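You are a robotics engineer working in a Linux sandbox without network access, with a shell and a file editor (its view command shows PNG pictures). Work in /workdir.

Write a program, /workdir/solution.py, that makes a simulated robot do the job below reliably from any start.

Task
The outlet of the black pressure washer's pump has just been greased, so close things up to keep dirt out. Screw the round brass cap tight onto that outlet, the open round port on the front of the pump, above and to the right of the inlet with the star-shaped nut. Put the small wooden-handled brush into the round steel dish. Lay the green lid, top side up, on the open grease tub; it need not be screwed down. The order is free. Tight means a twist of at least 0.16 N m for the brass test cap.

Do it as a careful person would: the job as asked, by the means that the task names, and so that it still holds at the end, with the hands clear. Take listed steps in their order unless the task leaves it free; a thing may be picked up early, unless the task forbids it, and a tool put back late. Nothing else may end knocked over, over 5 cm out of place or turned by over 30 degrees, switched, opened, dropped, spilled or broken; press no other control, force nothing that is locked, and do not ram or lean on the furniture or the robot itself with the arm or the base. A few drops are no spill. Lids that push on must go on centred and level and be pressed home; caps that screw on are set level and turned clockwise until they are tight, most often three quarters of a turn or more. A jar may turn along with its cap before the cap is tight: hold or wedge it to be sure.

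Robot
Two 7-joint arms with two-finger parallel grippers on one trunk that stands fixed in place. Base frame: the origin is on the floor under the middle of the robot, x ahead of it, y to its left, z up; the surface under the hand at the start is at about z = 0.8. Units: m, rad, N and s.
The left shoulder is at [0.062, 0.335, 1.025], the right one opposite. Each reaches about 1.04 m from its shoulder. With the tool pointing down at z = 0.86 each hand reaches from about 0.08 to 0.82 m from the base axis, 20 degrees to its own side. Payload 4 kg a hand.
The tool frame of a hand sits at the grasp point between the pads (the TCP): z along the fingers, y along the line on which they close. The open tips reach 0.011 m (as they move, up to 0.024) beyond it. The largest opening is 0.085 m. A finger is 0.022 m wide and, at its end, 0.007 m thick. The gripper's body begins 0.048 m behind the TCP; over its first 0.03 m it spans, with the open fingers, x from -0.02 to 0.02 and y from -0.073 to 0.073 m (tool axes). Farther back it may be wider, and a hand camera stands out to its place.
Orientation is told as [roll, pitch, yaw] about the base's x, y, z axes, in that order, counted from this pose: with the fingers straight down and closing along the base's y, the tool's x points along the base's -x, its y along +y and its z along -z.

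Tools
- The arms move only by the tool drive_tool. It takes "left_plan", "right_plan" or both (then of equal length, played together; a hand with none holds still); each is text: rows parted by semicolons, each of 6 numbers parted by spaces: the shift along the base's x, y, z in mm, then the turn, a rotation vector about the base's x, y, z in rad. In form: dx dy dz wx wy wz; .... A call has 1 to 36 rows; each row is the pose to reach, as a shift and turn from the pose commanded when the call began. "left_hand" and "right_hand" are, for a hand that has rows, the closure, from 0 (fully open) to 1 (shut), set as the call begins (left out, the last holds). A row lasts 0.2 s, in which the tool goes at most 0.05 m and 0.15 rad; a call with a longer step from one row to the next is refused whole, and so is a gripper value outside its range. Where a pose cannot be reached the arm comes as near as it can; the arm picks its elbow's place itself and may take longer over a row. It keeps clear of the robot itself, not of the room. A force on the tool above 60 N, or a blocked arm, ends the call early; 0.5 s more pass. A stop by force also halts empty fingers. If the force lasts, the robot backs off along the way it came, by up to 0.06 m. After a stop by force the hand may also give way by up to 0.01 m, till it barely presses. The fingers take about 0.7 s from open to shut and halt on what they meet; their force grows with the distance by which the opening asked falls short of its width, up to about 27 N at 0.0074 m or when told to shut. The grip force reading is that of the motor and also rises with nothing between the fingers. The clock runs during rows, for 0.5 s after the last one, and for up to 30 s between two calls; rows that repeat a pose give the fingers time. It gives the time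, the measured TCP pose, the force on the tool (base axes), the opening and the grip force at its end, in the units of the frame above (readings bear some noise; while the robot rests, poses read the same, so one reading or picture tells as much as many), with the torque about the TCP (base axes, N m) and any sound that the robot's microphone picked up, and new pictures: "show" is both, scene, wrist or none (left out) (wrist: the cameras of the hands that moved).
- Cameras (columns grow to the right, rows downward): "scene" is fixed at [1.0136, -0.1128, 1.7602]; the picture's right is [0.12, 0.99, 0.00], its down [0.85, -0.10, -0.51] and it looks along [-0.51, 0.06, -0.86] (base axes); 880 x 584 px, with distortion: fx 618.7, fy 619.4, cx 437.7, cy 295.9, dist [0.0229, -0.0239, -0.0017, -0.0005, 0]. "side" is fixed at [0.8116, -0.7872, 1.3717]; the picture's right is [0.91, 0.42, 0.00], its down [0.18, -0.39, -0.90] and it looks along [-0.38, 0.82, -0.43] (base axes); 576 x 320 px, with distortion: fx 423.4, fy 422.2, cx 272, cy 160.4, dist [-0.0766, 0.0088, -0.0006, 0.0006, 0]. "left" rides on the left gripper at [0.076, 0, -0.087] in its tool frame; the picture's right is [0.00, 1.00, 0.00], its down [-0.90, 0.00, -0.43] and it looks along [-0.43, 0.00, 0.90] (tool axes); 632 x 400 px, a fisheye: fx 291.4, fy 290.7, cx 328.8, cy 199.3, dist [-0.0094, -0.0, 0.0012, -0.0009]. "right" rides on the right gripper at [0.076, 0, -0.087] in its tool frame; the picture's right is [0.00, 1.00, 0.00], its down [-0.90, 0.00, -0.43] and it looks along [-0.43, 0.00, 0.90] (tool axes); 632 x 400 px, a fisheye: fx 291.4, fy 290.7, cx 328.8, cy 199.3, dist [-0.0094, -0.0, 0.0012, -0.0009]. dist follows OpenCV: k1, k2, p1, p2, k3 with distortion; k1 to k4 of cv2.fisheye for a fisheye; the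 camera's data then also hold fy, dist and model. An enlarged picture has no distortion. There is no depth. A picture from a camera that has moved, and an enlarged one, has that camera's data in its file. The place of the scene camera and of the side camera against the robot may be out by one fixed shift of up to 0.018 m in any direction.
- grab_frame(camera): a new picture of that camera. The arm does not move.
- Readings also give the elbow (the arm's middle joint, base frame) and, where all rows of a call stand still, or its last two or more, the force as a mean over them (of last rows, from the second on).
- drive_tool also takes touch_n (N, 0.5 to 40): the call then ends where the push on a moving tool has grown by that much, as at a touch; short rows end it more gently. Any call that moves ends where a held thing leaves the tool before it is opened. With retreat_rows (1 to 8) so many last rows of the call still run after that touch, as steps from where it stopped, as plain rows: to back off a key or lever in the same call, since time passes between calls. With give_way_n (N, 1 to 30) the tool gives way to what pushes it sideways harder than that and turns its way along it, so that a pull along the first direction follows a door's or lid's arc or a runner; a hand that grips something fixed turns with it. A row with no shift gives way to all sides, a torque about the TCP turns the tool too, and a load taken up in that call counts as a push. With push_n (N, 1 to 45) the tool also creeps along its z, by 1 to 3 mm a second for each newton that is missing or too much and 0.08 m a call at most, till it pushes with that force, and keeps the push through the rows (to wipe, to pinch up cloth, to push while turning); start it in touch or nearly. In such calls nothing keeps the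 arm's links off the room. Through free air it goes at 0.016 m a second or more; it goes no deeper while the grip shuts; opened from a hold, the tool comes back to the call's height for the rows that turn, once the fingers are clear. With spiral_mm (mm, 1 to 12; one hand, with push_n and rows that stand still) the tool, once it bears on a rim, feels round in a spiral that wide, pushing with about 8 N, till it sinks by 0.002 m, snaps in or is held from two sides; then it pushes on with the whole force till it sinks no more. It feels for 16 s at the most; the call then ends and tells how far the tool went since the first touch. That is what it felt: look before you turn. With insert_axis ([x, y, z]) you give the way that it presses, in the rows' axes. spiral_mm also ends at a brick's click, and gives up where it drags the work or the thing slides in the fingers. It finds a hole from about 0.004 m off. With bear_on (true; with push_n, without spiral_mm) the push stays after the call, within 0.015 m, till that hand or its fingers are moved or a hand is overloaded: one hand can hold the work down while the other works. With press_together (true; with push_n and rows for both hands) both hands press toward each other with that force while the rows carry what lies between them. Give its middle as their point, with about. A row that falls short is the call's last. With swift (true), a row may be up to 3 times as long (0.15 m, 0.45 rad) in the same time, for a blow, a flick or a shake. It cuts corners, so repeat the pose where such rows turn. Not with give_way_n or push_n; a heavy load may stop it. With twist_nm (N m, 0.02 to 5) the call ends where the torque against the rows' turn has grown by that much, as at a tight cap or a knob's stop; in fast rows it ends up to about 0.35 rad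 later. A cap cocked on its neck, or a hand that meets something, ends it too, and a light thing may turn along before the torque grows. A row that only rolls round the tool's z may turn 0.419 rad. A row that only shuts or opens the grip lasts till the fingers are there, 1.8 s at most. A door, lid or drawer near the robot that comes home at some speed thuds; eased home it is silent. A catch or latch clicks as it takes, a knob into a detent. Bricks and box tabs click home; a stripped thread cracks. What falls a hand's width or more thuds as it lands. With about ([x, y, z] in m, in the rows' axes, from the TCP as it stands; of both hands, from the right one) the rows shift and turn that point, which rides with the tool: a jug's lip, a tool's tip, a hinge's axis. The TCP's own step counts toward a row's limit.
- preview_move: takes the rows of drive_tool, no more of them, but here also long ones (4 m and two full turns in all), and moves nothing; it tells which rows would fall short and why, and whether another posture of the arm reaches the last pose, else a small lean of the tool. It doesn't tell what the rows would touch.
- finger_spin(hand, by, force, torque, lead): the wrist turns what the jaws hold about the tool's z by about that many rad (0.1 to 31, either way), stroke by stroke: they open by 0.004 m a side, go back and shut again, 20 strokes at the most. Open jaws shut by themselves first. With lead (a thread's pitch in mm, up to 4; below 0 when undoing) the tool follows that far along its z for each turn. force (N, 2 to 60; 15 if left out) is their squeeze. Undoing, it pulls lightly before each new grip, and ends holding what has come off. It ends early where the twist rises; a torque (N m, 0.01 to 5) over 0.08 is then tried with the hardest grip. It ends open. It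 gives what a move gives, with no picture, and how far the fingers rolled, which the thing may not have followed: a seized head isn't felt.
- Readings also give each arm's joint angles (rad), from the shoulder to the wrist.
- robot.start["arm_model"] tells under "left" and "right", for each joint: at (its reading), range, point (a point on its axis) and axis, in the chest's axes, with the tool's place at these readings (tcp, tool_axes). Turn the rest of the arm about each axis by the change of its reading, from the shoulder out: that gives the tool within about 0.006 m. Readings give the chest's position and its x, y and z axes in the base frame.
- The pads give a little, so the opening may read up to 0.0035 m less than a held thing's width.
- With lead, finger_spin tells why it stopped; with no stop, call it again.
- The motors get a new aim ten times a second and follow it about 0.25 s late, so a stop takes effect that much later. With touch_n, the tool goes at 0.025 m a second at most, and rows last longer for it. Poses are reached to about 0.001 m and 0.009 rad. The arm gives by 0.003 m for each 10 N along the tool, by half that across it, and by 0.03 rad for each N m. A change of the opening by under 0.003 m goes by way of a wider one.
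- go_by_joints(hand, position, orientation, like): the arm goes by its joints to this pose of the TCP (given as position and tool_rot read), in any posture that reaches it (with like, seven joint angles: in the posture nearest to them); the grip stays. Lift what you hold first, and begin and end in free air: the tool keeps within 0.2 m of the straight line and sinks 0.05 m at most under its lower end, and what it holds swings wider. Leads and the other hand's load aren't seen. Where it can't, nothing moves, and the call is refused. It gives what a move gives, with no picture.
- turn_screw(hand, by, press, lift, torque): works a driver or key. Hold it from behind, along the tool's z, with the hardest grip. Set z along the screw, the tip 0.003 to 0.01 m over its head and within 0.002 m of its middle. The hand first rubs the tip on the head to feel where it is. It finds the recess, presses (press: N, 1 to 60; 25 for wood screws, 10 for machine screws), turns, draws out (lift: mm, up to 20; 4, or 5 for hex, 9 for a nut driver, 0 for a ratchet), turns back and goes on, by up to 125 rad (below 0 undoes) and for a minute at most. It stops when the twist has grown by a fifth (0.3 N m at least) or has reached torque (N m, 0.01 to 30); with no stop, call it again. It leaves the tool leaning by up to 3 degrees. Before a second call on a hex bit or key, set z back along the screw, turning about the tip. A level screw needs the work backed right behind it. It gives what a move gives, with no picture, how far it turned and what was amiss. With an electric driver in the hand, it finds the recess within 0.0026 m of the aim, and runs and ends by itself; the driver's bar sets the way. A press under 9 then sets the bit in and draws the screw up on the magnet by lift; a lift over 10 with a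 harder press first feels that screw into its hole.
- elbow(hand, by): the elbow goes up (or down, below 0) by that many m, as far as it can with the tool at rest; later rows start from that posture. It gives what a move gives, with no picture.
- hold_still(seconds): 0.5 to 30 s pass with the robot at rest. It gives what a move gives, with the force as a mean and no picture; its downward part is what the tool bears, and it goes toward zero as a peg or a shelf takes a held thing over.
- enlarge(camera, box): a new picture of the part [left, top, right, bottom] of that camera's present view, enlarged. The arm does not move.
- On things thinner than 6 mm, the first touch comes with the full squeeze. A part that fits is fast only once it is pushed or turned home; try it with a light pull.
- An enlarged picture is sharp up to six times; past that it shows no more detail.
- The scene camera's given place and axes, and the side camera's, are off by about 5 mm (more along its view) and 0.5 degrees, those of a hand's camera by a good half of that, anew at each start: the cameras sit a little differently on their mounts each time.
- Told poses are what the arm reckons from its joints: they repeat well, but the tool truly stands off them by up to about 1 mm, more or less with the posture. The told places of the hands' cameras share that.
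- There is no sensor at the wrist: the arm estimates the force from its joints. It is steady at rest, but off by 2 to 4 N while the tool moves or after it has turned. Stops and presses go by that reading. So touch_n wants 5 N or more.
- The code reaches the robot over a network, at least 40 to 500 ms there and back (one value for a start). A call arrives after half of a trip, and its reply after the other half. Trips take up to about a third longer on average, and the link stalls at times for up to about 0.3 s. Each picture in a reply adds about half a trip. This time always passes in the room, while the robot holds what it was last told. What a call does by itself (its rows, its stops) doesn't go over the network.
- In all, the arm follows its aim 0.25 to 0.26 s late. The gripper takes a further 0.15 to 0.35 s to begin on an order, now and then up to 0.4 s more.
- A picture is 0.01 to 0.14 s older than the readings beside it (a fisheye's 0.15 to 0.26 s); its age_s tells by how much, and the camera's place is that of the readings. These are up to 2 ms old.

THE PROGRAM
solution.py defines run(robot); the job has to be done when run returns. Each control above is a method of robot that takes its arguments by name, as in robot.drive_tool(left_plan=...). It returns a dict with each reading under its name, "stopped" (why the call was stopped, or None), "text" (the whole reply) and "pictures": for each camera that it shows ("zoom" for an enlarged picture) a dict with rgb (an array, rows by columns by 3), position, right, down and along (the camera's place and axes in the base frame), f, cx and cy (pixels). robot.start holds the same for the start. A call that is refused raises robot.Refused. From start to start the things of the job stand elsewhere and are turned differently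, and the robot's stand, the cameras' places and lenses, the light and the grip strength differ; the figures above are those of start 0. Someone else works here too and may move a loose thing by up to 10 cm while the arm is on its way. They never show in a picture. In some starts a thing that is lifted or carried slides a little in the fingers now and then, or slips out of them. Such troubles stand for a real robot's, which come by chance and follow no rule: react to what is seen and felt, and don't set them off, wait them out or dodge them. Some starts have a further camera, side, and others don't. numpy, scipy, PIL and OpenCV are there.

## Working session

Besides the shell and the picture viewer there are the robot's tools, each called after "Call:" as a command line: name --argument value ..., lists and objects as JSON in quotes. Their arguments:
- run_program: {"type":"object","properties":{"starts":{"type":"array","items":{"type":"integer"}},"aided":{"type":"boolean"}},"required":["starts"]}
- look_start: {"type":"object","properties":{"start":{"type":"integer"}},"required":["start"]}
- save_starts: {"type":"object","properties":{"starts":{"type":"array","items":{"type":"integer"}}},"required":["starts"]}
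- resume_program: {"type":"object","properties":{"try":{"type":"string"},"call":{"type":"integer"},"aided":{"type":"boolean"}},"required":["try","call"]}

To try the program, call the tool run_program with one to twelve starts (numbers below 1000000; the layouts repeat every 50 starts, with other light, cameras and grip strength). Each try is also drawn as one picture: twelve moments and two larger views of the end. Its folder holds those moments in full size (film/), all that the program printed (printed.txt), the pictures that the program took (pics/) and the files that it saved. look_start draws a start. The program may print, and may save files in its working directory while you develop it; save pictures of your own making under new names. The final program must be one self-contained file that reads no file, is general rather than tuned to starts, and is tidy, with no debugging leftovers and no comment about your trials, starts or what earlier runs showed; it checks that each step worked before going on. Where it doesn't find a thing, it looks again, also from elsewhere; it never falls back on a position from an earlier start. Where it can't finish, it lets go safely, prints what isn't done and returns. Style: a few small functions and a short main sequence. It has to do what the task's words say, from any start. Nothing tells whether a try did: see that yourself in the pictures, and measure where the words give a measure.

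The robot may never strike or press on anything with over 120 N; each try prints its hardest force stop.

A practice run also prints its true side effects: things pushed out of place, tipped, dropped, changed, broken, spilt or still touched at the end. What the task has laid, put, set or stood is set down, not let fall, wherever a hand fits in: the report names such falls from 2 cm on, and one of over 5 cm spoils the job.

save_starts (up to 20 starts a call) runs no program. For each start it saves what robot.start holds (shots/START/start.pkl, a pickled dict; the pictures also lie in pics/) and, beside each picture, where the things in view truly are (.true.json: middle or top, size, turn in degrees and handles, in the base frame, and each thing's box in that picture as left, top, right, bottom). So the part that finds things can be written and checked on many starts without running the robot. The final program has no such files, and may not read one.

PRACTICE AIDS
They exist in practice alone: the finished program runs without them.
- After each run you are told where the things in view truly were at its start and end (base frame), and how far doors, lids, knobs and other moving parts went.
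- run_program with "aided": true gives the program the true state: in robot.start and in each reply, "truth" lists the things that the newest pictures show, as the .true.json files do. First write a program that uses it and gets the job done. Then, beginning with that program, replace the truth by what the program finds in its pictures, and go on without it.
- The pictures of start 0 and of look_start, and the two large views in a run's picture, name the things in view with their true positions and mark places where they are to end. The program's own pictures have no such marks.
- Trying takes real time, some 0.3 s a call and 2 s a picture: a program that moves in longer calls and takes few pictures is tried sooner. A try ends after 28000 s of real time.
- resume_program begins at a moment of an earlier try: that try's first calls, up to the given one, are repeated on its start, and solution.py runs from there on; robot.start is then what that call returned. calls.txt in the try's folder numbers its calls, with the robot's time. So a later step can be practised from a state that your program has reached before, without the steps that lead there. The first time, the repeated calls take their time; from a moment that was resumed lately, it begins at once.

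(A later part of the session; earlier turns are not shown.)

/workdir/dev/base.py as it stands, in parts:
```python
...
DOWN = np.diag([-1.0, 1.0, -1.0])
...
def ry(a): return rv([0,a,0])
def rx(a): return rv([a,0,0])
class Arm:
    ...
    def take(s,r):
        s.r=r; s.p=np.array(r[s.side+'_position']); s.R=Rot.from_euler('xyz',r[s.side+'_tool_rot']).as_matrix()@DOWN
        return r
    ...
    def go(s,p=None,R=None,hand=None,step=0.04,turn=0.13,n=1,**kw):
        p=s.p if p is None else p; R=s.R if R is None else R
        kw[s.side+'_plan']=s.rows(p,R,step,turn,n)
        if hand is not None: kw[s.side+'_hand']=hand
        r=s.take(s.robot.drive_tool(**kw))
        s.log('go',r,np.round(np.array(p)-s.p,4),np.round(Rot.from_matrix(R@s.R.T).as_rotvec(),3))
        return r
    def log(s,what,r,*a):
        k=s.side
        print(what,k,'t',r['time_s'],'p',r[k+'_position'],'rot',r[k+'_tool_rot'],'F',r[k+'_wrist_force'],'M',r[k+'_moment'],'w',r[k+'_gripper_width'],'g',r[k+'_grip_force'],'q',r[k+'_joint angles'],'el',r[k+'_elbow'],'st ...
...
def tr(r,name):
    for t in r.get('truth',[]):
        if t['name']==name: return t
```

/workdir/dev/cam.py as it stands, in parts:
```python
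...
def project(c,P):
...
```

View /workdir/view/a.png

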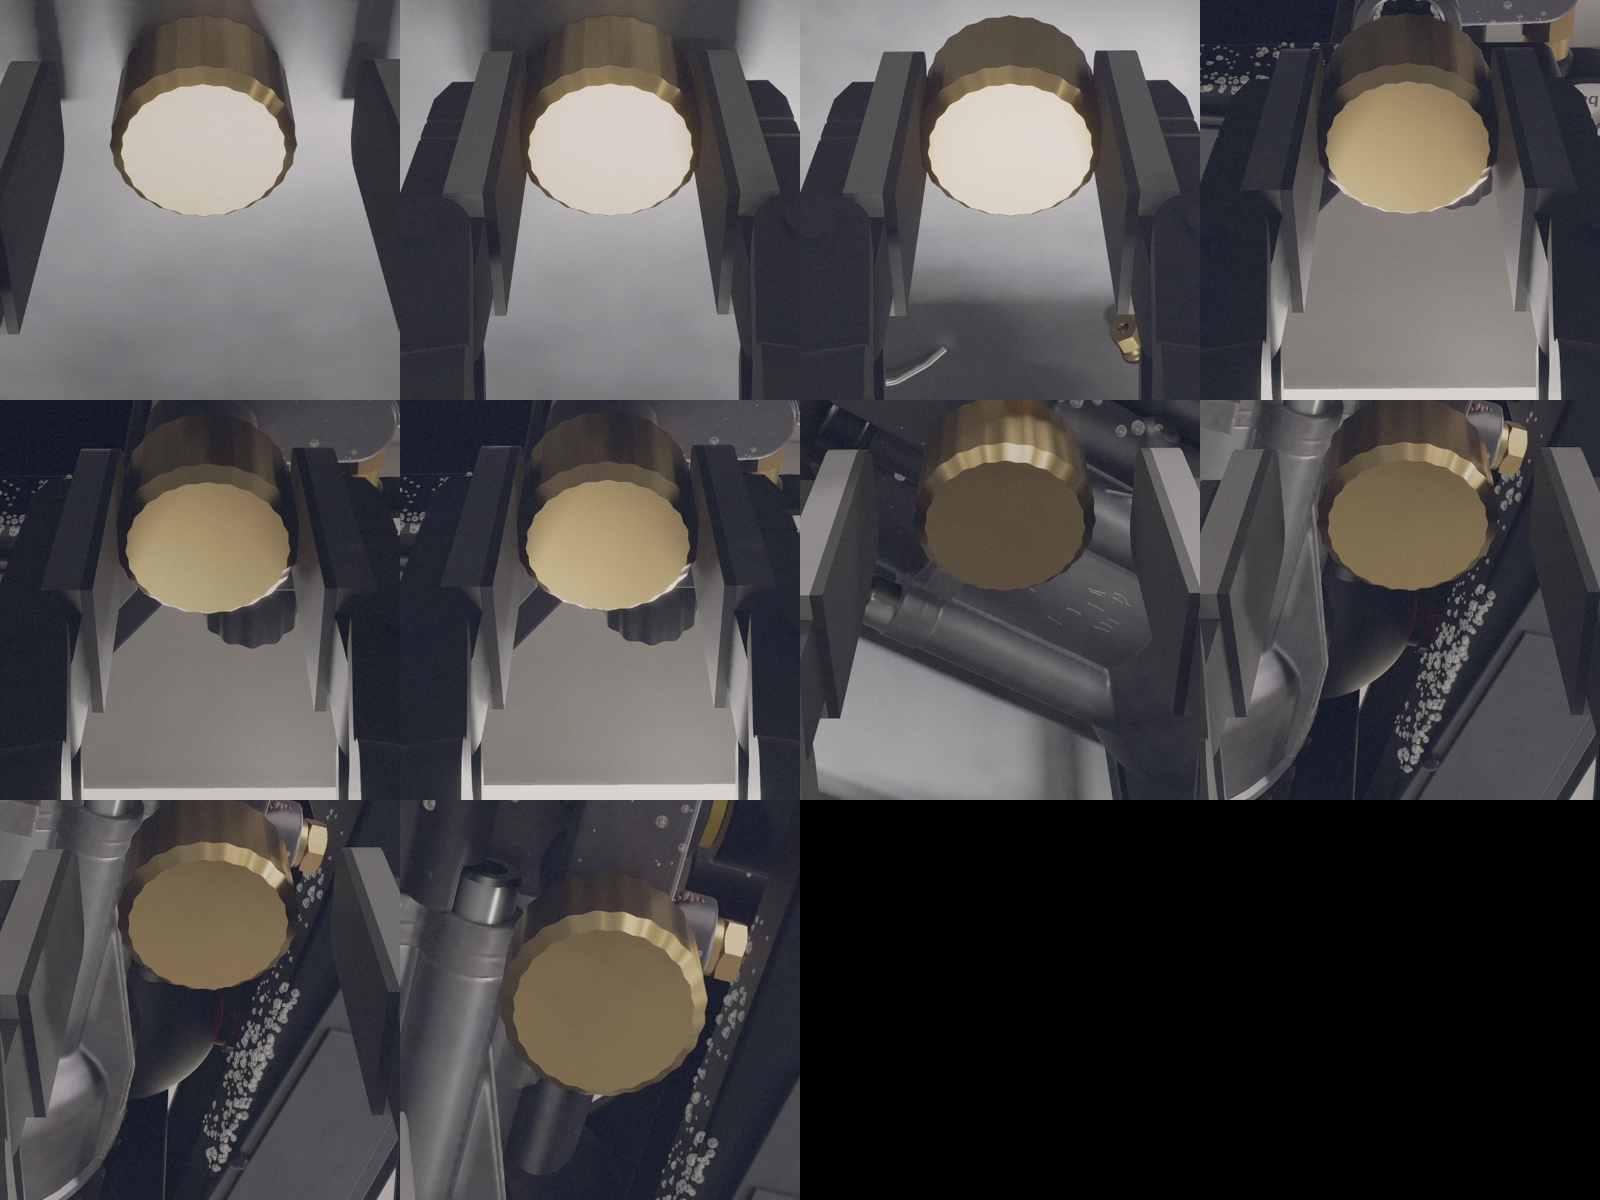

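```bash
cd /workdir; cat runs/005_start0/calls.txt | cut -c1-100 | tr '\n' ';'; cat > dev/e4.py <<'E'
def brief(r):
    print('    '+' | '.join(l for l in r['text'].split('\n') if not l.startswith(('left_','chest','right_elbow','right_joint a','right_tool','time','right_pos','right_wrist','right_moment','right_grip'))))
def run(robot):
    A=Arm(robot,'right')
    O=np.array([0.700,-0.0014+0.0015,0.9652+0.001])
    def shot(P=None,h=40):
        r=robot.grab_frame(camera='right'); c=r['pictures']['right']
        print('   truth',tr(r,'brass test cap'))
    H=ry(-np.pi/2)@DOWN
    A.go(O-[0.032,0,0],H,step=0.005); A.go(O-[0.032,0,0],H); shot()
    r=A.go(None,None,n=3,push_n=10,spiral_mm=4); brief(r); shot()
    r=A.take(robot.finger_spin(hand='right',by=30,force=15,torque=0.3,lead=1.5)); A.log('spin',r); brief(r); shot()
    p=A.p.copy(); R=A.R.copy()
    r=A.go(p,R,hand=1,n=5); brief(r)
    for k in range(1,9):
        r=A.go(p,rx(0.03*k)@R); r=A.take(robot.hold_still(seconds=0.5)); print('   roll',Rot.from_matrix(A.R@R.T).as_rotvec().round(3),r['right_moment']); brief(r)
    shot()
    for k in range(7,-20,-1):
        r=A.go(p,rx(0.03*k)@R); r=A.take(robot.hold_still(seconds=0.5)); print('   roll',Rot.from_matrix(A.R@R.T).as_rotvec().round(3),r['right_moment']); brief(r)
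    shot()
E
cat dev/base.py dev/cam.py dev/e4.py > solution.py
```

```text
1 2.0 s drive_tool;2 4.8 s drive_tool;3 6.7 s drive_tool;4 7.7 s drive_tool;5 8.1 s grab_frame;6 8.6 s enlarge;7 10.8 s drive_tool;8 11.1 s grab_frame;9 11.6 s enlarge;10 13.4 s drive_tool;11 13.7 s grab_frame;12 14.2 s enlarge;13 16.6 s drive_tool;14 19.6 s drive_tool;15 20.7 s drive_tool;16 21.7 s drive_tool;17 22.0 s grab_frame;18 22.5 s enlarge;19 25.9 s drive_tool;20 26.3 s grab_frame;21 26.8 s enlarge;22 28.8 s drive_tool;23 29.1 s grab_frame;24 29.6 s enlarge;25 80.0 s finger_spin;26 80.3 s grab_frame;27 80.8 s enlarge;28 133.3 s finger_spin;29 133.6 s grab_frame;30 134.1 s enlarge;31 146.9 s finger_spin;32 147.2 s grab_frame;33 147.7 s enlarge;34 149.1 s drive_tool;35 149.5 s grab_frame;36 150.0 s enlarge;
```

Call:
resume_program --try "005_start0" --call 16 --aided true

```text
start 0: the program ran to its end; ended at 178 s after 80 calls; force stops 0; side effects: test cap is still touched; picture: runs/006_start0/film.png
truly, at the start (base frame, m): small grease brush middle [0.536, -0.135, 0.804], turned 82.0 degrees; parts dish top [0.353, -0.213, 0.814], turned 177.0 degrees; pressure washer middle [0.774, -0.125, 0.929], turned -90.0 degrees; lid of the grease tub middle [0.397, 0.284, 0.805], turned 148.0 degrees; tub of silicone grease middle [0.614, 0.209, 0.82], turned 137.0 degrees; steel parts dish middle [0.353, -0.213, 0.821], turned 177.0 degrees; brass test cap middle [0.42, -0.02, 0.809], turned -90.0 degrees; hose nipple for the inlet middle [0.535, 0.23, 0.821], turned -90.0 degrees; washer switch middle [0.684, -0.222, 0.929], turned to 0.0 degrees (shut 0.0, open 90.0)
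truly, at the end (base frame, m): small grease brush middle [0.536, -0.135, 0.804], turned 82.0 degrees; parts dish top [0.353, -0.213, 0.814], turned 177.0 degrees; pressure washer middle [0.774, -0.125, 0.929], turned -90.0 degrees; lid of the grease tub middle [0.397, 0.284, 0.805], turned 148.0 degrees; tub of silicone grease middle [0.614, 0.209, 0.82], turned 137.0 degrees; brass test cap middle [0.703, -0.002, 0.965], turned -90.0 degrees; inlet swivel nut middle [0.714, 0.031, 0.911], turned to 0.0 degrees (shut 0.0, open 360.0); inlet screen middle [0.714, 0.031, 0.911], turned -90.0 degrees; pressure knob middle [0.766, 0.013, 1.031], turned to 0.0 degrees (shut 0.0, open 270.0); gauge needle middle [0.751, 0.055, 1.029], turned to -0.0 degrees (shut 0.0, open 270.0); washer hood middle [0.76, -0.145, 1.023], turned to -0.0 degrees (shut 0.0, open 100.0); brass jetter middle [0.607, 0.03, 0.806], turned 28.0 degrees; washer switch middle [0.684, -0.222, 0.929], turned to 0.0 degrees (shut 0.0, open 90.0); release sleeve of the hose coupler middle [0.77, 0.183, 0.817], slid to -0.0 (shut 0.0, open 0.005); bent steel pick middle [0.617, -0.142, 0.805], turned 86.0 degrees; orange hose coupler middle [0.77, 0.199, 0.816], turned -28.0 degrees
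truly, parts that move: washer switch turns from 0 (shut) to 90 (open) degrees: 0 at the start, 0 to 0 on the way, 0 at the end; upper middle drawer of the work bench slides from 0 (shut) to 360 (open) mm: 0 at the start, 0 to 0 on the way, 0 at the end; inlet swivel nut turns from 0 (shut) to 360 (open) degrees: -0 at the start, -0 to -0 on the way, 0 at the end; lower middle drawer of the work bench slides from 0 (shut) to 360 (open) mm: 0 at the start, 0 to 0 on the way, 0 at the end; pressure knob turns from 0 (shut) to 270 (open) degrees: 0 at the start, 0 to 0 on the way, 0 at the end; washer hood turns from 0 (shut) to 100 (open) degrees: -0 at the start, -0 to -0 on the way, -0 at the end; release sleeve of the hose coupler slides from 0 (shut) to 5 (open) mm: -0 at the start, -0 to -0 on the way, -0 at the end; gauge needle turns from 0 (shut) to 270 (open) degrees: -0 at the start, -0 to -0 on the way, -0 at the end
l [0.35, -0.123, 1.249] stop None [0.0001 0.0002 0.0001] [0.002 0.001 0.002]
   roll [-0.395 -0.001 -0.002] [0.16, -0.12, -0.54]
    right_mean force: [-0.24, -4.18, -3.45]
go right t 164.3 p [0.6853, -0.002, 0.9644] rot [1.591, 0.41, -1.55] F [-0.1, -4.8, -2.8] M [0.12, -0.06, -0.38] w 0.0291 g 26.7 q [0.639, 1.012, -0.237, 1.817, 2.409, 1.484, -1.614] el [0.349, -0.1221, 1.2489] stop None [0.     0.0002 0.0002] [-0.004  0.004 -0.005]
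   roll [-0.416 -0.004  0.003] [0.09, -0.08, -0.45]
    right_mean force: [-0.19, -4.63, -2.76]
go right t 166.7 p [0.6852, -0.002, 0.9644] rot [1.59, 0.377, -1.552] F [-0.8, -3.8, -2.9] M [0.13, -0.06, -0.42] w 0.0291 g 26.8 q [0.644, 1.009, -0.23, 1.817, 2.403, 1.478, -1.587] el [0.347, -0.1211, 1.2499] stop None [0.0001 0.0002 0.0002] [-0.001  0.004 -0.004]
   roll [-0.449 -0.004  0.003] [0.07, 0.01, -0.38]
    right_mean force: [-0.67, -3.94, -2.86]
go right t 169.0 p [0.6852, -0.0019, 0.9645] rot [1.588, 0.344, -1.56] F [0.1, -4.7, -3.6] M [-0.03, -0.34, -0.4] w 0.0291 g 26.6 q [0.653, 1.009, -0.223, 1.812, 2.389, 1.473, -1.552] el [0.3459, -0.1192, 1.2499] stop None [0.0001 0.0001 0.0001] [0.002 0.002 0.003]
   roll [-0.482  0.    -0.003] [-0.08, -0.27, -0.43]
    right_mean force: [-0.01, -4.51, -3.29]
go right t 171.6 p [0.6852, -0.0019, 0.9645] rot [1.586, 0.314, -1.562] F [0.5, -4.9, -3.1] M [0.05, -0.28, -0.35] w 0.0291 g 27.2 q [0.658, 1.007, -0.216, 1.812, 2.386, 1.468, -1.524] el [0.3438, -0.1171, 1.2511] stop None [0.0001 0.0001 0.0001] [0.002 0.001 0.005]
   roll [-0.512  0.001 -0.004] [0.09, -0.25, -0.36]
    right_mean force: [0.6, -4.87, -2.98]
go right t 174.0 p [0.6852, -0.002, 0.9645] rot [1.583, 0.285, -1.557] F [0.5, -4.6, -3.5] M [0.04, -0.31, -0.48] w 0.0291 g 26.5 q [0.66, 1.002, -0.208, 1.817, 2.391, 1.461, -1.503] el [0.343, -0.1169, 1.252] stop None [0.0001 0.0002 0.0001] [ 0.001 -0.002 -0.001]
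   roll [-0.541  0.002  0.002] [0.04, -0.25, -0.46]
    right_mean force: [0.69, -4.58, -3.35]
go right t 176.3 p [0.6852, -0.0019, 0.9646] rot [1.583, 0.255, -1.56] F [0.8, -5.6, -3.8] M [0.03, -0.19, -0.39] w 0.0291 g 26.9 q [0.667, 1.002, -0.201, 1.815, 2.384, 1.456, -1.475] el [0.3412, -0.116, 1.253] stop None [0.0001 0.0001 0.    ] [ 0.001 -0.001  0.002]
   roll [-0.571  0.    -0.003] [0.02, -0.31, -0.45]
    right_mean force: [0.92, -5.55, -4.15]
   truth {'name': 'brass test cap', 'centre': [0.703, -0.002, 0.965], 'size': [0.03, 0.03, 0.019], 'yaw': -90.0, 'tilt': 90, 'foot_top_z': [0.944, 0.985]}
```

```bash
cd /workdir; head -12 runs/006_start0/printed.txt | cut -c1-700; grep -E 'roll \[' runs/006_start0/printed.txt
```

```text
go right t 23.1 p [0.6677, -0.0, 0.9659] rot [2.92, -1.569, -2.92] F [4.7, -0.2, -3.8] M [-0.01, -0.58, 0.1] w 0.03 g 26.8 q [1.34, 1.129, 0.785, 1.874, 2.169, 0.852, -0.183] el [0.1542, 0.0409, 1.2009] stop None [0.0003 0.0001 0.0003] [-0.     0.002  0.   ]
go right t 24.1 p [0.6688, 0.0007, 0.967] rot [2.86, -1.569, -2.861] F [4.6, -1.0, -3.3] M [-0.13, -0.55, 0.42] w 0.03 g 27.0 q [1.34, 1.127, 0.787, 1.871, 2.168, 0.848, -0.178] el [0.1551, 0.04, 1.2009] stop None [-0.0008 -0.0006 -0.0008] [-0.     0.002  0.001]
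   truth {'name': 'brass test cap', 'centre': [0.686, 0.001, 0.968], 'size': [0.03, 0.03, 0.019], 'yaw': -90.0, 'tilt': 90, 'foot_top_z': [0.953, 0.983]}
go right t 31.3 p [0.6838, -0.0019, 0.9633] rot [3.067, -1.555, -3.056] F [4.7, -0.5, -2.2] M [-0.12, -0.45, 0.17] w 0.03 g 26.8 q [1.293, 1.141, 0.77, 1.847, 2.21, 0.874, -0.201] el [0.172, 0.0379, 1.1959] stop stopped in row 3 (right hand): it sank and bears again, or is held from two sides; the commanded pose is now the measured one [-0.015   0.0026  0.0037] [-0.001  0.014 -0.012]
    right_mean force: [-2.15, -0.85, -1.62] | right joints allow a turn about the tool's z of: [4.189, -4.712] | the right tool went since the first touch: [0.011, -0.0028, -0.0037] | stopped in row 3 (right hand): it sank and bears again, or is held from two sides; the commanded pose is now the measured one
   truth {'name': 'brass test cap', 'centre': [0.7, -0.002, 0.965], 'size': [0.03, 0.03, 0.019], 'yaw': -90.0, 'tilt': 90, 'foot_top_z': [0.95, 0.98]}
spin right t 91.1 p [0.6853, -0.0018, 0.9646] rot [1.595, 0.826, -1.552] F [1.3, 2.4, -1.9] M [0.09, -0.31, -0.12] w 0.0456 g 0.1 q [0.567, 1.035, -0.356, 1.806, 2.436, 1.545, -1.955] el [0.3668, -0.1411, 1.242] stop the twist at the wrist rose to the torque asked for
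    right_mean force: [1.78, 2.55, -2.08] | fingers rolled: 12.601 | strokes: 6 | stopped: the twist at the wrist rose to the torque asked for
   truth {'name': 'brass test cap', 'centre': [0.703, -0.002, 0.965], 'size': [0.03, 0.03, 0.019], 'yaw': -90.0, 'tilt': 90, 'foot_top_z': [0.95, 0.98]}
go right t 93.8 p [0.6853, -0.0018, 0.9647] rot [1.595, 0.826, -1.552] F [1.0, 2.2, -1.7] M [-0.02, -0.22, -0.18] w 0.0291 g 26.9 q [0.567, 1.035, -0.356, 1.806, 2.436, 1.545, -1.955] el [0.3668, -0.1411, 1.242] stop None [ 0.      0.     -0.0001] [0. 0. 0.]
    right_mean force: [1.23, 2.24, -1.88] | right joints allow a turn about the tool's z of: [1.92, -6.283]
go right t 94.8 p [0.6853, -0.0019, 0.9646] rot [1.598, 0.839, -1.548] F [2.0, 2.4, -2.2] M [-0.14, -0.14, -0.2] w 0.0291 g 26.8 q [0.565, 1.037, -0.358, 1.806, 2.44, 1.548, -1.967] el [0.368, -0.1409, 1.2409] stop None [0.     0.0001 0.    ] [ 0.017  0.002 -0.002]
   roll [ 0.013 -0.002  0.002] [-0.11, -0.1, -0.23]
   roll [0.066 0.003 0.002] [-0.28, -0.25, -0.13]
   roll [ 0.092  0.    -0.005] [-0.15, -0.09, -0.18]
   roll [ 0.115 -0.001 -0.002] [-0.19, -0.05, -0.2]
   roll [ 0.155 -0.002  0.005] [-0.14, -0.26, -0.15]
   roll [ 0.179  0.001 -0.001] [-0.04, 0.0, -0.31]
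   roll [ 0.211 -0.004  0.002] [-0.14, -0.16, 0.0]
   roll [ 0.24   0.005 -0.002] [-0.17, -0.1, -0.28]
   roll [ 0.225  0.001 -0.003] [0.21, -0.1, -0.13]
   roll [ 0.172 -0.002  0.002] [0.11, 0.1, -0.32]
   roll [0.155 0.001 0.001] [0.11, 0.16, -0.51]
   roll [ 0.117 -0.003  0.002] [0.24, -0.02, -0.36]
   roll [ 0.087 -0.    -0.003] [0.01, -0.36, -0.18]
   roll [0.06  0.002 0.001] [0.01, -0.19, -0.19]
   roll [ 0.026  0.001 -0.001] [-0.06, -0.17, -0.24]
   roll [ 0.001 -0.001 -0.001] [0.07, -0.15, -0.28]
   roll [-0.021  0.004 -0.002] [0.16, 0.03, -0.22]
   roll [-0.058 -0.001  0.004] [0.13, -0.2, -0.03]
   roll [-0.093 -0.001 -0.   ] [0.36, -0.38, -0.17]
   roll [-0.114  0.005 -0.002] [0.43, -0.31, -0.19]
   roll [-0.154  0.003 -0.   ] [0.32, 0.08, -0.07]
   roll [-0.18  -0.002 -0.002] [0.33, -0.19, -0.22]
   roll [-0.212 -0.004  0.001] [0.26, -0.25, -0.11]
   roll [-0.243  0.004 -0.006] [0.3, -0.41, -0.54]
   roll [-0.267  0.001  0.002] [0.18, -0.23, -0.43]
   roll [-0.3    0.001  0.006] [0.13, -0.01, -0.42]
   roll [-0.328  0.005 -0.003] [0.2, 0.15, -0.39]
   roll [-0.365  0.003 -0.002] [0.22, -0.17, -0.51]
   roll [-0.395 -0.001 -0.002] [0.16, -0.12, -0.54]
   roll [-0.416 -0.004  0.003] [0.09, -0.08, -0.45]
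   roll [-0.449 -0.004  0.003] [0.07, 0.01, -0.38]
   roll [-0.482  0.    -0.003] [-0.08, -0.27, -0.43]
   roll [-0.512  0.001 -0.004] [0.09, -0.25, -0.36]
   roll [-0.541  0.002  0.002] [0.04, -0.25, -0.46]
   roll [-0.571  0.    -0.003] [0.02, -0.31, -0.45]
```

```bash
cd /workdir; head -30 runs/006_start0/calls.txt | tail -15| tr '\n' ';'; cat > dev/e5.py <<'E'
def run(robot):
    A=Arm(robot,'right'); A.log=lambda *a:None
    def mom(n=10):
        m=[A.take(robot.hold_still(seconds=0.5))['right_moment'] for _ in range(n)]
        return np.mean(m,0).round(3),np.std(m,0).round(3)
    def shot():
        c=robot.grab_frame(camera='right')['pictures']['right']; u,v=project(c,A.p+0.012*A.R[:,2])
        robot.enlarge(camera='right',box=[int(u-55),int(v-55),int(u+55),int(v+55)])
    p=A.p.copy(); R=A.R.copy()
    print('open',mom())
    r=A.go(p,R,hand=1,n=5); print('shut',mom()); shot()
    for a in list(np.arange(0.08,1.0,0.08))+[0.88,0.8,0.72,0.64,0.56,0.48,0.4,0.32,0.24,0.16,0.08,0,-0.08,-0.16,-0.24,-0.32,-0.4,-0.6,-0.8,-0.7,-0.6,-0.5]:
        r=A.go(p,rx(a)@R); m=mom(); print('   roll',Rot.from_matrix(A.R@R.T).as_rotvec().round(3),m,A.r['right_gripper_width'],[l for l in r['text'].split('\n') if 'sound' in l or 'heard' in l])
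        if abs(a-0.48)<.01 or abs(a-0.96)<.01 or abs(a+0.4)<.01: shot()
E
cat dev/base.py dev/cam.py dev/e5.py > solution.py
```

```text
16 21.7 s drive_tool;17 23.1 s drive_tool;18 24.1 s drive_tool;19 24.5 s grab_frame;20 31.3 s drive_tool;21 31.7 s grab_frame;22 91.1 s finger_spin;23 91.4 s grab_frame;24 93.8 s drive_tool;25 94.8 s drive_tool;26 96.2 s hold_still;27 97.2 s drive_tool;28 98.5 s hold_still;29 99.6 s drive_tool;30 100.9 s hold_still;
```

Call:
resume_program --try "006_start0" --call 22

```text
start 0: the program ran to its end; ended at 614 s after 405 calls; force stops 0; side effects: test cap is still touched; picture: runs/007_start0/film.png
truly, at the start (base frame, m): small grease brush middle [0.536, -0.135, 0.804], turned 82.0 degrees; parts dish top [0.353, -0.213, 0.814], turned 177.0 degrees; pressure washer middle [0.774, -0.125, 0.929], turned -90.0 degrees; lid of the grease tub middle [0.397, 0.284, 0.805], turned 148.0 degrees; tub of silicone grease middle [0.614, 0.209, 0.82], turned 137.0 degrees; steel parts dish middle [0.353, -0.213, 0.821], turned 177.0 degrees; brass test cap middle [0.42, -0.02, 0.809], turned -90.0 degrees; hose nipple for the inlet middle [0.535, 0.23, 0.821], turned -90.0 degrees; washer switch middle [0.684, -0.222, 0.929], turned to 0.0 degrees (shut 0.0, open 90.0)
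truly, at the end (base frame, m): small grease brush middle [0.536, -0.135, 0.804], turned 82.0 degrees; parts dish top [0.353, -0.213, 0.814], turned 177.0 degrees; pressure washer middle [0.774, -0.125, 0.929], turned -90.0 degrees; lid of the grease tub middle [0.397, 0.284, 0.805], turned 148.0 degrees; tub of silicone grease middle [0.614, 0.209, 0.82], turned 137.0 degrees; brass test cap middle [0.703, -0.002, 0.965], turned -91.0 degrees; inlet swivel nut middle [0.714, 0.031, 0.911], turned to 0.0 degrees (shut 0.0, open 360.0); inlet screen middle [0.714, 0.031, 0.911], turned -90.0 degrees; pressure knob middle [0.766, 0.013, 1.031], turned to 0.0 degrees (shut 0.0, open 270.0); gauge needle middle [0.751, 0.055, 1.029], turned to -0.0 degrees (shut 0.0, open 270.0); washer hood middle [0.76, -0.145, 1.023], turned to -0.0 degrees (shut 0.0, open 100.0); brass jetter middle [0.607, 0.03, 0.806], turned 28.0 degrees; washer switch middle [0.684, -0.222, 0.929], turned to 0.0 degrees (shut 0.0, open 90.0); release sleeve of the hose coupler middle [0.77, 0.183, 0.817], slid to -0.0 (shut 0.0, open 0.005); bent steel pick middle [0.617, -0.142, 0.805], turned 86.0 degrees; orange hose coupler middle [0.77, 0.199, 0.816], turned -28.0 degrees
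truly, parts that move: washer switch turns from 0 (shut) to 90 (open) degrees: 0 at the start, 0 to 0 on the way, 0 at the end; inlet swivel nut turns from 0 (shut) to 360 (open) degrees: -0 at the start, -0 to -0 on the way, 0 at the end; pressure knob turns from 0 (shut) to 270 (open) degrees: 0 at the start, 0 to 0 on the way, 0 at the end; washer hood turns from 0 (shut) to 100 (open) degrees: -0 at the start, -0 to -0 on the way, -0 at the end; release sleeve of the hose coupler slides from 0 (shut) to 5 (open) mm: -0 at the start, -0 to -0 on the way, -0 at the end; gauge needle turns from 0 (shut) to 270 (open) degrees: -0 at the start, -0 to -0 on the way, -0 at the end
884 0.001 0.   ] (array([ 0.044,  0.193, -0.345]), array([0.042, 0.019, 0.03 ])) 0.0297 []
   roll [ 0.968 -0.002  0.001] (array([ 0.167,  0.065, -0.175]), array([0.06 , 0.054, 0.065])) 0.0291 []
   roll [ 0.878 -0.006 -0.001] (array([ 0.197,  0.176, -0.311]), array([0.048, 0.049, 0.035])) 0.0291 []
   roll [ 0.803  0.001 -0.001] (array([ 0.356,  0.03 , -0.295]), array([0.037, 0.083, 0.057])) 0.0291 []
   roll [ 0.72  -0.001  0.   ] (array([ 0.177,  0.095, -0.319]), array([0.06 , 0.03 , 0.042])) 0.0291 []
   roll [ 0.633  0.003 -0.001] (array([ 0.197,  0.059, -0.254]), array([0.041, 0.069, 0.033])) 0.0291 []
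   roll [ 0.564 -0.001  0.007] (array([-0.032,  0.019, -0.134]), array([0.064, 0.041, 0.034])) 0.0291 []
   roll [ 0.476  0.003 -0.004] (array([ 0.029,  0.016, -0.298]), array([0.039, 0.04 , 0.069])) 0.0291 []
   roll [ 0.398 -0.006 -0.005] (array([-0.038,  0.012, -0.468]), array([0.045, 0.06 , 0.033])) 0.0291 []
   roll [ 0.323 -0.004 -0.   ] (array([ 0.197, -0.153, -0.364]), array([0.05 , 0.046, 0.064])) 0.0288 []
   roll [0.233 0.003 0.003] (array([-0.055, -0.116, -0.393]), array([0.013, 0.035, 0.018])) 0.0288 []
   roll [0.163 0.002 0.002] (array([ 0.096, -0.177, -0.247]), array([0.088, 0.13 , 0.128])) 0.0288 []
   roll [ 0.08  -0.003 -0.   ] (array([ 0.011, -0.002, -0.156]), array([0.034, 0.035, 0.078])) 0.0288 []
   roll [ 0.001  0.001 -0.001] (array([ 0.173, -0.112, -0.324]), array([0.055, 0.054, 0.045])) 0.0288 []
   roll [-0.081  0.002  0.001] (array([ 0.16 , -0.032, -0.427]), array([0.026, 0.032, 0.035])) 0.0288 []
   roll [-0.159 -0.001  0.001] (array([-0.055, -0.168, -0.298]), array([0.012, 0.031, 0.026])) 0.0288 []
   roll [-0.234 -0.001 -0.006] (array([ 0.065, -0.163, -0.088]), array([0.038, 0.017, 0.031])) 0.0288 []
   roll [-0.323 -0.001  0.006] (array([-0.055, -0.258, -0.231]), array([0.066, 0.105, 0.124])) 0.0288 []
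   roll [-0.4   -0.001 -0.001] (array([ 0.016, -0.317,  0.077]), array([0.064, 0.134, 0.065])) 0.0288 []
   roll [-0.604 -0.    -0.003] (array([-0.018, -0.21 , -0.185]), array([0.11 , 0.068, 0.095])) 0.0288 []
   roll [-0.795 -0.001 -0.002] (array([ 0.025, -0.415, -0.199]), array([0.034, 0.037, 0.031])) 0.0288 []
   roll [-0.704  0.002 -0.001] (array([-0.092, -0.417, -0.341]), array([0.026, 0.023, 0.019])) 0.0288 []
   roll [-0.601  0.004  0.001] (array([-0.01 , -0.39 , -0.014]), array([0.021, 0.018, 0.025])) 0.0288 []
   roll [-0.501 -0.002  0.001] (array([-0.073, -0.097, -0.121]), array([0.036, 0.034, 0.041])) 0.0288 []
```

```bash
cd /workdir; head -16 runs/007_start0/printed.txt; cd runs/007_start0/pics;  python3 -c "
import cv2,numpy as np,glob
fs=sorted(glob.glob('*zoom.png'))
ims=[cv2.imread(f) for f in fs]
ims=[cv2.resize(i,(400,400)) for i in ims]
ims=[(255*(i/255.)**0.7).astype('uint8') for i in ims]
while len(ims)%4: ims.append(ims[0]*0)
cv2.imwrite('/workdir/view/a.png',np.vstack([np.hstack(ims[k:k+4]) for k in range(0,len(ims),4)]))
"
```

```text
open (array([ 0.074, -0.208, -0.169]), array([0.041, 0.055, 0.045]))
shut (array([-0.052, -0.188, -0.028]), array([0.064, 0.025, 0.034]))
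   roll [ 0.077 -0.    -0.007] (array([-0.203,  0.038, -0.13 ]), array([0.064, 0.07 , 0.035])) 0.0297 []
   roll [0.158 0.001 0.006] (array([ 0.006, -0.188, -0.102]), array([0.051, 0.062, 0.035])) 0.03 []
   roll [ 0.246 -0.001  0.001] (array([ 0.052,  0.107, -0.383]), array([0.039, 0.036, 0.026])) 0.03 []
   roll [ 0.316 -0.001 -0.003] (array([-0.138, -0.022, -0.499]), array([0.023, 0.032, 0.033])) 0.03 []
   roll [ 0.404  0.006 -0.005] (array([ 0.089, -0.066, -0.324]), array([0.02 , 0.028, 0.035])) 0.0297 []
   roll [ 0.48  -0.003  0.007] (array([-0.194,  0.044, -0.226]), array([0.041, 0.012, 0.039])) 0.0288 []
   roll [ 0.547  0.003 -0.   ] (array([-0.193, -0.064, -0.465]), array([0.024, 0.039, 0.052])) 0.0291 []
   roll [ 0.648 -0.003  0.   ] (array([-0.086, -0.239, -0.312]), array([0.023, 0.06 , 0.055])) 0.0297 []
   roll [ 0.724 -0.001  0.002] (array([-0.083, -0.03 , -0.149]), array([0.033, 0.05 , 0.034])) 0.03 []
   roll [ 0.798  0.001 -0.006] (array([ 0.02 ,  0.141, -0.389]), array([0.021, 0.023, 0.055])) 0.03 []
   roll [0.884 0.001 0.   ] (array([ 0.044,  0.193, -0.345]), array([0.042, 0.019, 0.03 ])) 0.0297 []
   roll [ 0.968 -0.002  0.001] (array([ 0.167,  0.065, -0.175]), array([0.06 , 0.054, 0.065])) 0.0291 []
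   roll [ 0.878 -0.006 -0.001] (array([ 0.197,  0.176, -0.311]), array([0.048, 0.049, 0.035])) 0.0291 []
   roll [ 0.803  0.001 -0.001] (array([ 0.356,  0.03 , -0.295]), array([0.037, 0.083, 0.057])) 0.0291 []
```

View /workdir/view/a.png

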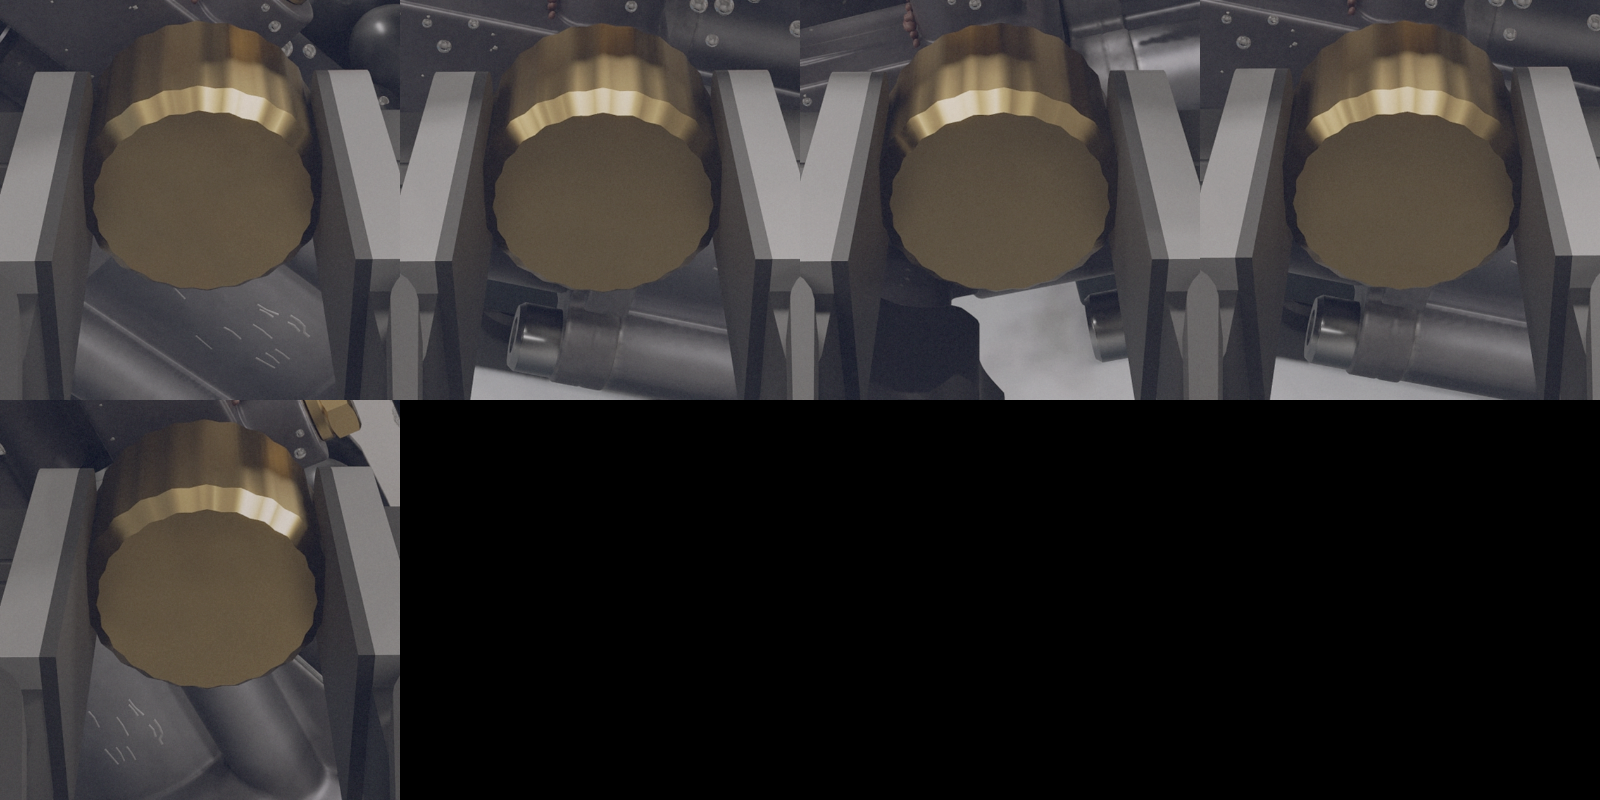

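```bash
cd /workdir; cat > dev/e6.py <<'E'
def brief(r):
    print('    '+' | '.join(l for l in r['text'].split('\n') if not l.startswith(('left_','chest','right_elbow','right_joint a','right_tool','time','right_pos','right_wrist','right_moment','right_grip'))))
def run(robot):
    A=Arm(robot,'right')
    def shot():
        c=robot.grab_frame(camera='right')['pictures']['right']; u,v=project(c,A.p+0.012*A.R[:,2])
        robot.enlarge(camera='right',box=[int(u-55),int(v-55),int(u+55),int(v+55)])
    H=ry(-np.pi/2)@DOWN
    p=A.p.copy()
    A.go(p,rx(1.2)@H); shot()
    for tq in (0.3,0.45,0.6,0.8,1.2):
        r=A.take(robot.finger_spin(hand='right',by=3,force=30,torque=tq,lead=1.5)); A.log('spin %s'%tq,r); brief(r)
        A.go(p,rx(1.2)@H); shot()
    for tq in (0.2,0.3,0.45,0.6,0.8):
        A.go(p,rx(1.2)@H,hand=1,n=5)
        r=A.go(p,rx(2.2)@H,turn=0.03,twist_nm=tq); brief(r); print('   turned',Rot.from_matrix(A.R@H.T).as_rotvec())
        A.go(p,None,hand=0.5,n=5); A.go(p,rx(1.2)@H); shot()
    for k in range(8):
        A.go(p,rx(1.2)@H,hand=1,n=5)
        r=A.go(p,rx(1.2-0.1*(1+(k<0)))@H,turn=0.03)
        A.go(p,None,hand=0.5,n=5); A.go(p,rx(1.2)@H); shot()
E
cat dev/base.py dev/cam.py dev/e6.py > solution.py
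```

```text
(no output)
```

Call:
resume_program --try "006_start0" --call 22

```text
start 0: the program ran to its end; ended at 326 s after 101 calls; force stops 0; side effects: none; picture: runs/008_start0/film.png
truly, at the start (base frame, m): small grease brush middle [0.536, -0.135, 0.804], turned 82.0 degrees; parts dish top [0.353, -0.213, 0.814], turned 177.0 degrees; pressure washer middle [0.774, -0.125, 0.929], turned -90.0 degrees; lid of the grease tub middle [0.397, 0.284, 0.805], turned 148.0 degrees; tub of silicone grease middle [0.614, 0.209, 0.82], turned 137.0 degrees; steel parts dish middle [0.353, -0.213, 0.821], turned 177.0 degrees; brass test cap middle [0.42, -0.02, 0.809], turned -90.0 degrees; hose nipple for the inlet middle [0.535, 0.23, 0.821], turned -90.0 degrees; washer switch middle [0.684, -0.222, 0.929], turned to 0.0 degrees (shut 0.0, open 90.0)
truly, at the end (base frame, m): small grease brush middle [0.536, -0.135, 0.804], turned 82.0 degrees; parts dish top [0.353, -0.213, 0.814], turned 177.0 degrees; pressure washer middle [0.774, -0.125, 0.929], turned -90.0 degrees; lid of the grease tub middle [0.397, 0.284, 0.805], turned 148.0 degrees; tub of silicone grease middle [0.614, 0.209, 0.82], turned 137.0 degrees; brass test cap middle [0.703, -0.002, 0.965], turned -90.0 degrees; inlet swivel nut middle [0.714, 0.031, 0.911], turned to 0.0 degrees (shut 0.0, open 360.0); inlet screen middle [0.714, 0.031, 0.911], turned -90.0 degrees; pressure knob middle [0.766, 0.012, 1.031], turned to 0.0 degrees (shut 0.0, open 270.0); gauge needle middle [0.751, 0.055, 1.029], turned to -0.0 degrees (shut 0.0, open 270.0); washer hood middle [0.76, -0.145, 1.023], turned to -0.0 degrees (shut 0.0, open 100.0); brass jetter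 middle [0.607, 0.03, 0.806], turned 28.0 degrees; washer switch middle [0.684, -0.222, 0.929], turned to 0.0 degrees (shut 0.0, open 90.0); release sleeve of the hose coupler middle [0.77, 0.183, 0.817], slid to -0.0 (shut 0.0, open 0.005); bent steel pick middle [0.617, -0.142, 0.805], turned 86.0 degrees; orange hose coupler middle [0.77, 0.199, 0.816], turned -28.0 degrees
truly, parts that move: washer switch turns from 0 (shut) to 90 (open) degrees: 0 at the start, 0 to 0 on the way, 0 at the end; inlet swivel nut turns from 0 (shut) to 360 (open) degrees: 0 at the start, 0 to 0 on the way, 0 at the end; pressure knob turns from 0 (shut) to 270 (open) degrees: 0 at the start, 0 to 0 on the way, 0 at the end; washer hood turns from 0 (shut) to 100 (open) degrees: -0 at the start, -0 to -0 on the way, -0 at the end; release sleeve of the hose coupler slides from 0 (shut) to 5 (open) mm: -0 at the start, -0 to -0 on the way, -0 at the end; gauge needle turns from 0 (shut) to 270 (open) degrees: -0 at the start, -0 to -0 on the way, -0 at the end
, -0.792] el [0.321, -0.0988, 1.261] stop None [ 0.0006 -0.0007  0.    ] [0.01  0.    0.001]
go right t 309.7 p [0.6851, -0.0014, 0.9652] rot [1.576, -0.37, -1.569] F [-1.3, 0.6, 0.0] M [0.27, 0.1, -0.14] w 0.0423 g 0.0 q [0.724, 0.986, -0.117, 1.815, 2.347, 1.403, -0.888] el [0.3261, -0.102, 1.258] stop None [ 0.0001 -0.0002 -0.0005] [-0.001  0.005 -0.004]
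go right t 312.6 p [0.6851, -0.0012, 0.9644] rot [1.572, -0.374, -1.576] F [-1.2, -0.2, 0.9] M [0.28, -0.04, 0.03] w 0.0297 g 27.1 q [0.728, 0.988, -0.119, 1.81, 2.334, 1.4, -0.878] el [0.326, -0.101, 1.257] stop None [ 0.0001 -0.0004  0.0003] [0.003 0.001 0.005]
go right t 314.2 p [0.6852, -0.0015, 0.9645] rot [1.566, -0.461, -1.571] F [-4.1, -0.8, 1.8] M [0.37, 0.16, 0.31] w 0.0288 g 26.4 q [0.738, 0.979, -0.098, 1.813, 2.33, 1.379, -0.801] el [0.322, -0.0989, 1.2598] stop None [ 0.     -0.0001  0.0002] [-0.01  -0.004  0.002]
go right t 316.4 p [0.6855, -0.0023, 0.9646] rot [1.563, -0.469, -1.569] F [-1.9, -0.3, 0.8] M [0.17, 0.2, 0.27] w 0.0423 g 0.0 q [0.738, 0.979, -0.096, 1.815, 2.33, 1.377, -0.794] el [0.3211, -0.099, 1.2602] stop None [-0.0003  0.0007  0.0001] [ 0.008 -0.003 -0.001]
go right t 317.5 p [0.6851, -0.0007, 0.9649] rot [1.578, -0.368, -1.574] F [-0.9, 0.1, -0.2] M [0.2, 0.0, -0.05] w 0.0423 g 0.0 q [0.726, 0.99, -0.119, 1.81, 2.34, 1.403, -0.887] el [0.3258, -0.1009, 1.2569] stop None [ 0.0001 -0.0009 -0.0002] [-0.003  0.007  0.001]
go right t 320.3 p [0.6851, -0.0016, 0.9646] rot [1.571, -0.37, -1.571] F [-1.3, 0.4, 0.2] M [0.21, -0.02, -0.01] w 0.0297 g 27.0 q [0.724, 0.984, -0.119, 1.813, 2.34, 1.398, -0.885] el [0.3259, -0.1019, 1.2578] stop None [0.0001 0.     0.0001] [-0.001  0.     0.   ]
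go right t 322.0 p [0.685, -0.0024, 0.9651] rot [1.569, -0.468, -1.569] F [-2.2, 0.9, 1.4] M [0.56, 0.26, -0.03] w 0.0288 g 26.5 q [0.74, 0.979, -0.094, 1.819, 2.335, 1.382, -0.799] el [0.3209, -0.0992, 1.2599] stop None [ 0.0002  0.0008 -0.0004] [-0.003 -0.002 -0.001]
go right t 324.0 p [0.685, -0.0015, 0.9646] rot [1.569, -0.478, -1.569] F [-2.1, 0.0, 0.3] M [0.31, 0.14, 0.02] w 0.0423 g 0.0 q [0.742, 0.979, -0.093, 1.815, 2.334, 1.379, -0.791] el [0.321, -0.0982, 1.2601] stop None [ 0.0002 -0.0001  0.0001] [ 0.01  0.   -0.  ]
go right t 325.1 p [0.686, -0.0016, 0.9643] rot [1.565, -0.367, -1.567] F [-0.3, -0.2, -0.1] M [0.23, 0.03, 0.11] w 0.0423 g 0.0 q [0.721, 0.981, -0.12, 1.813, 2.342, 1.389, -0.885] el [0.326, -0.103, 1.2589] stop None [-0.0008  0.      0.0004] [-0.004 -0.005 -0.002]
```

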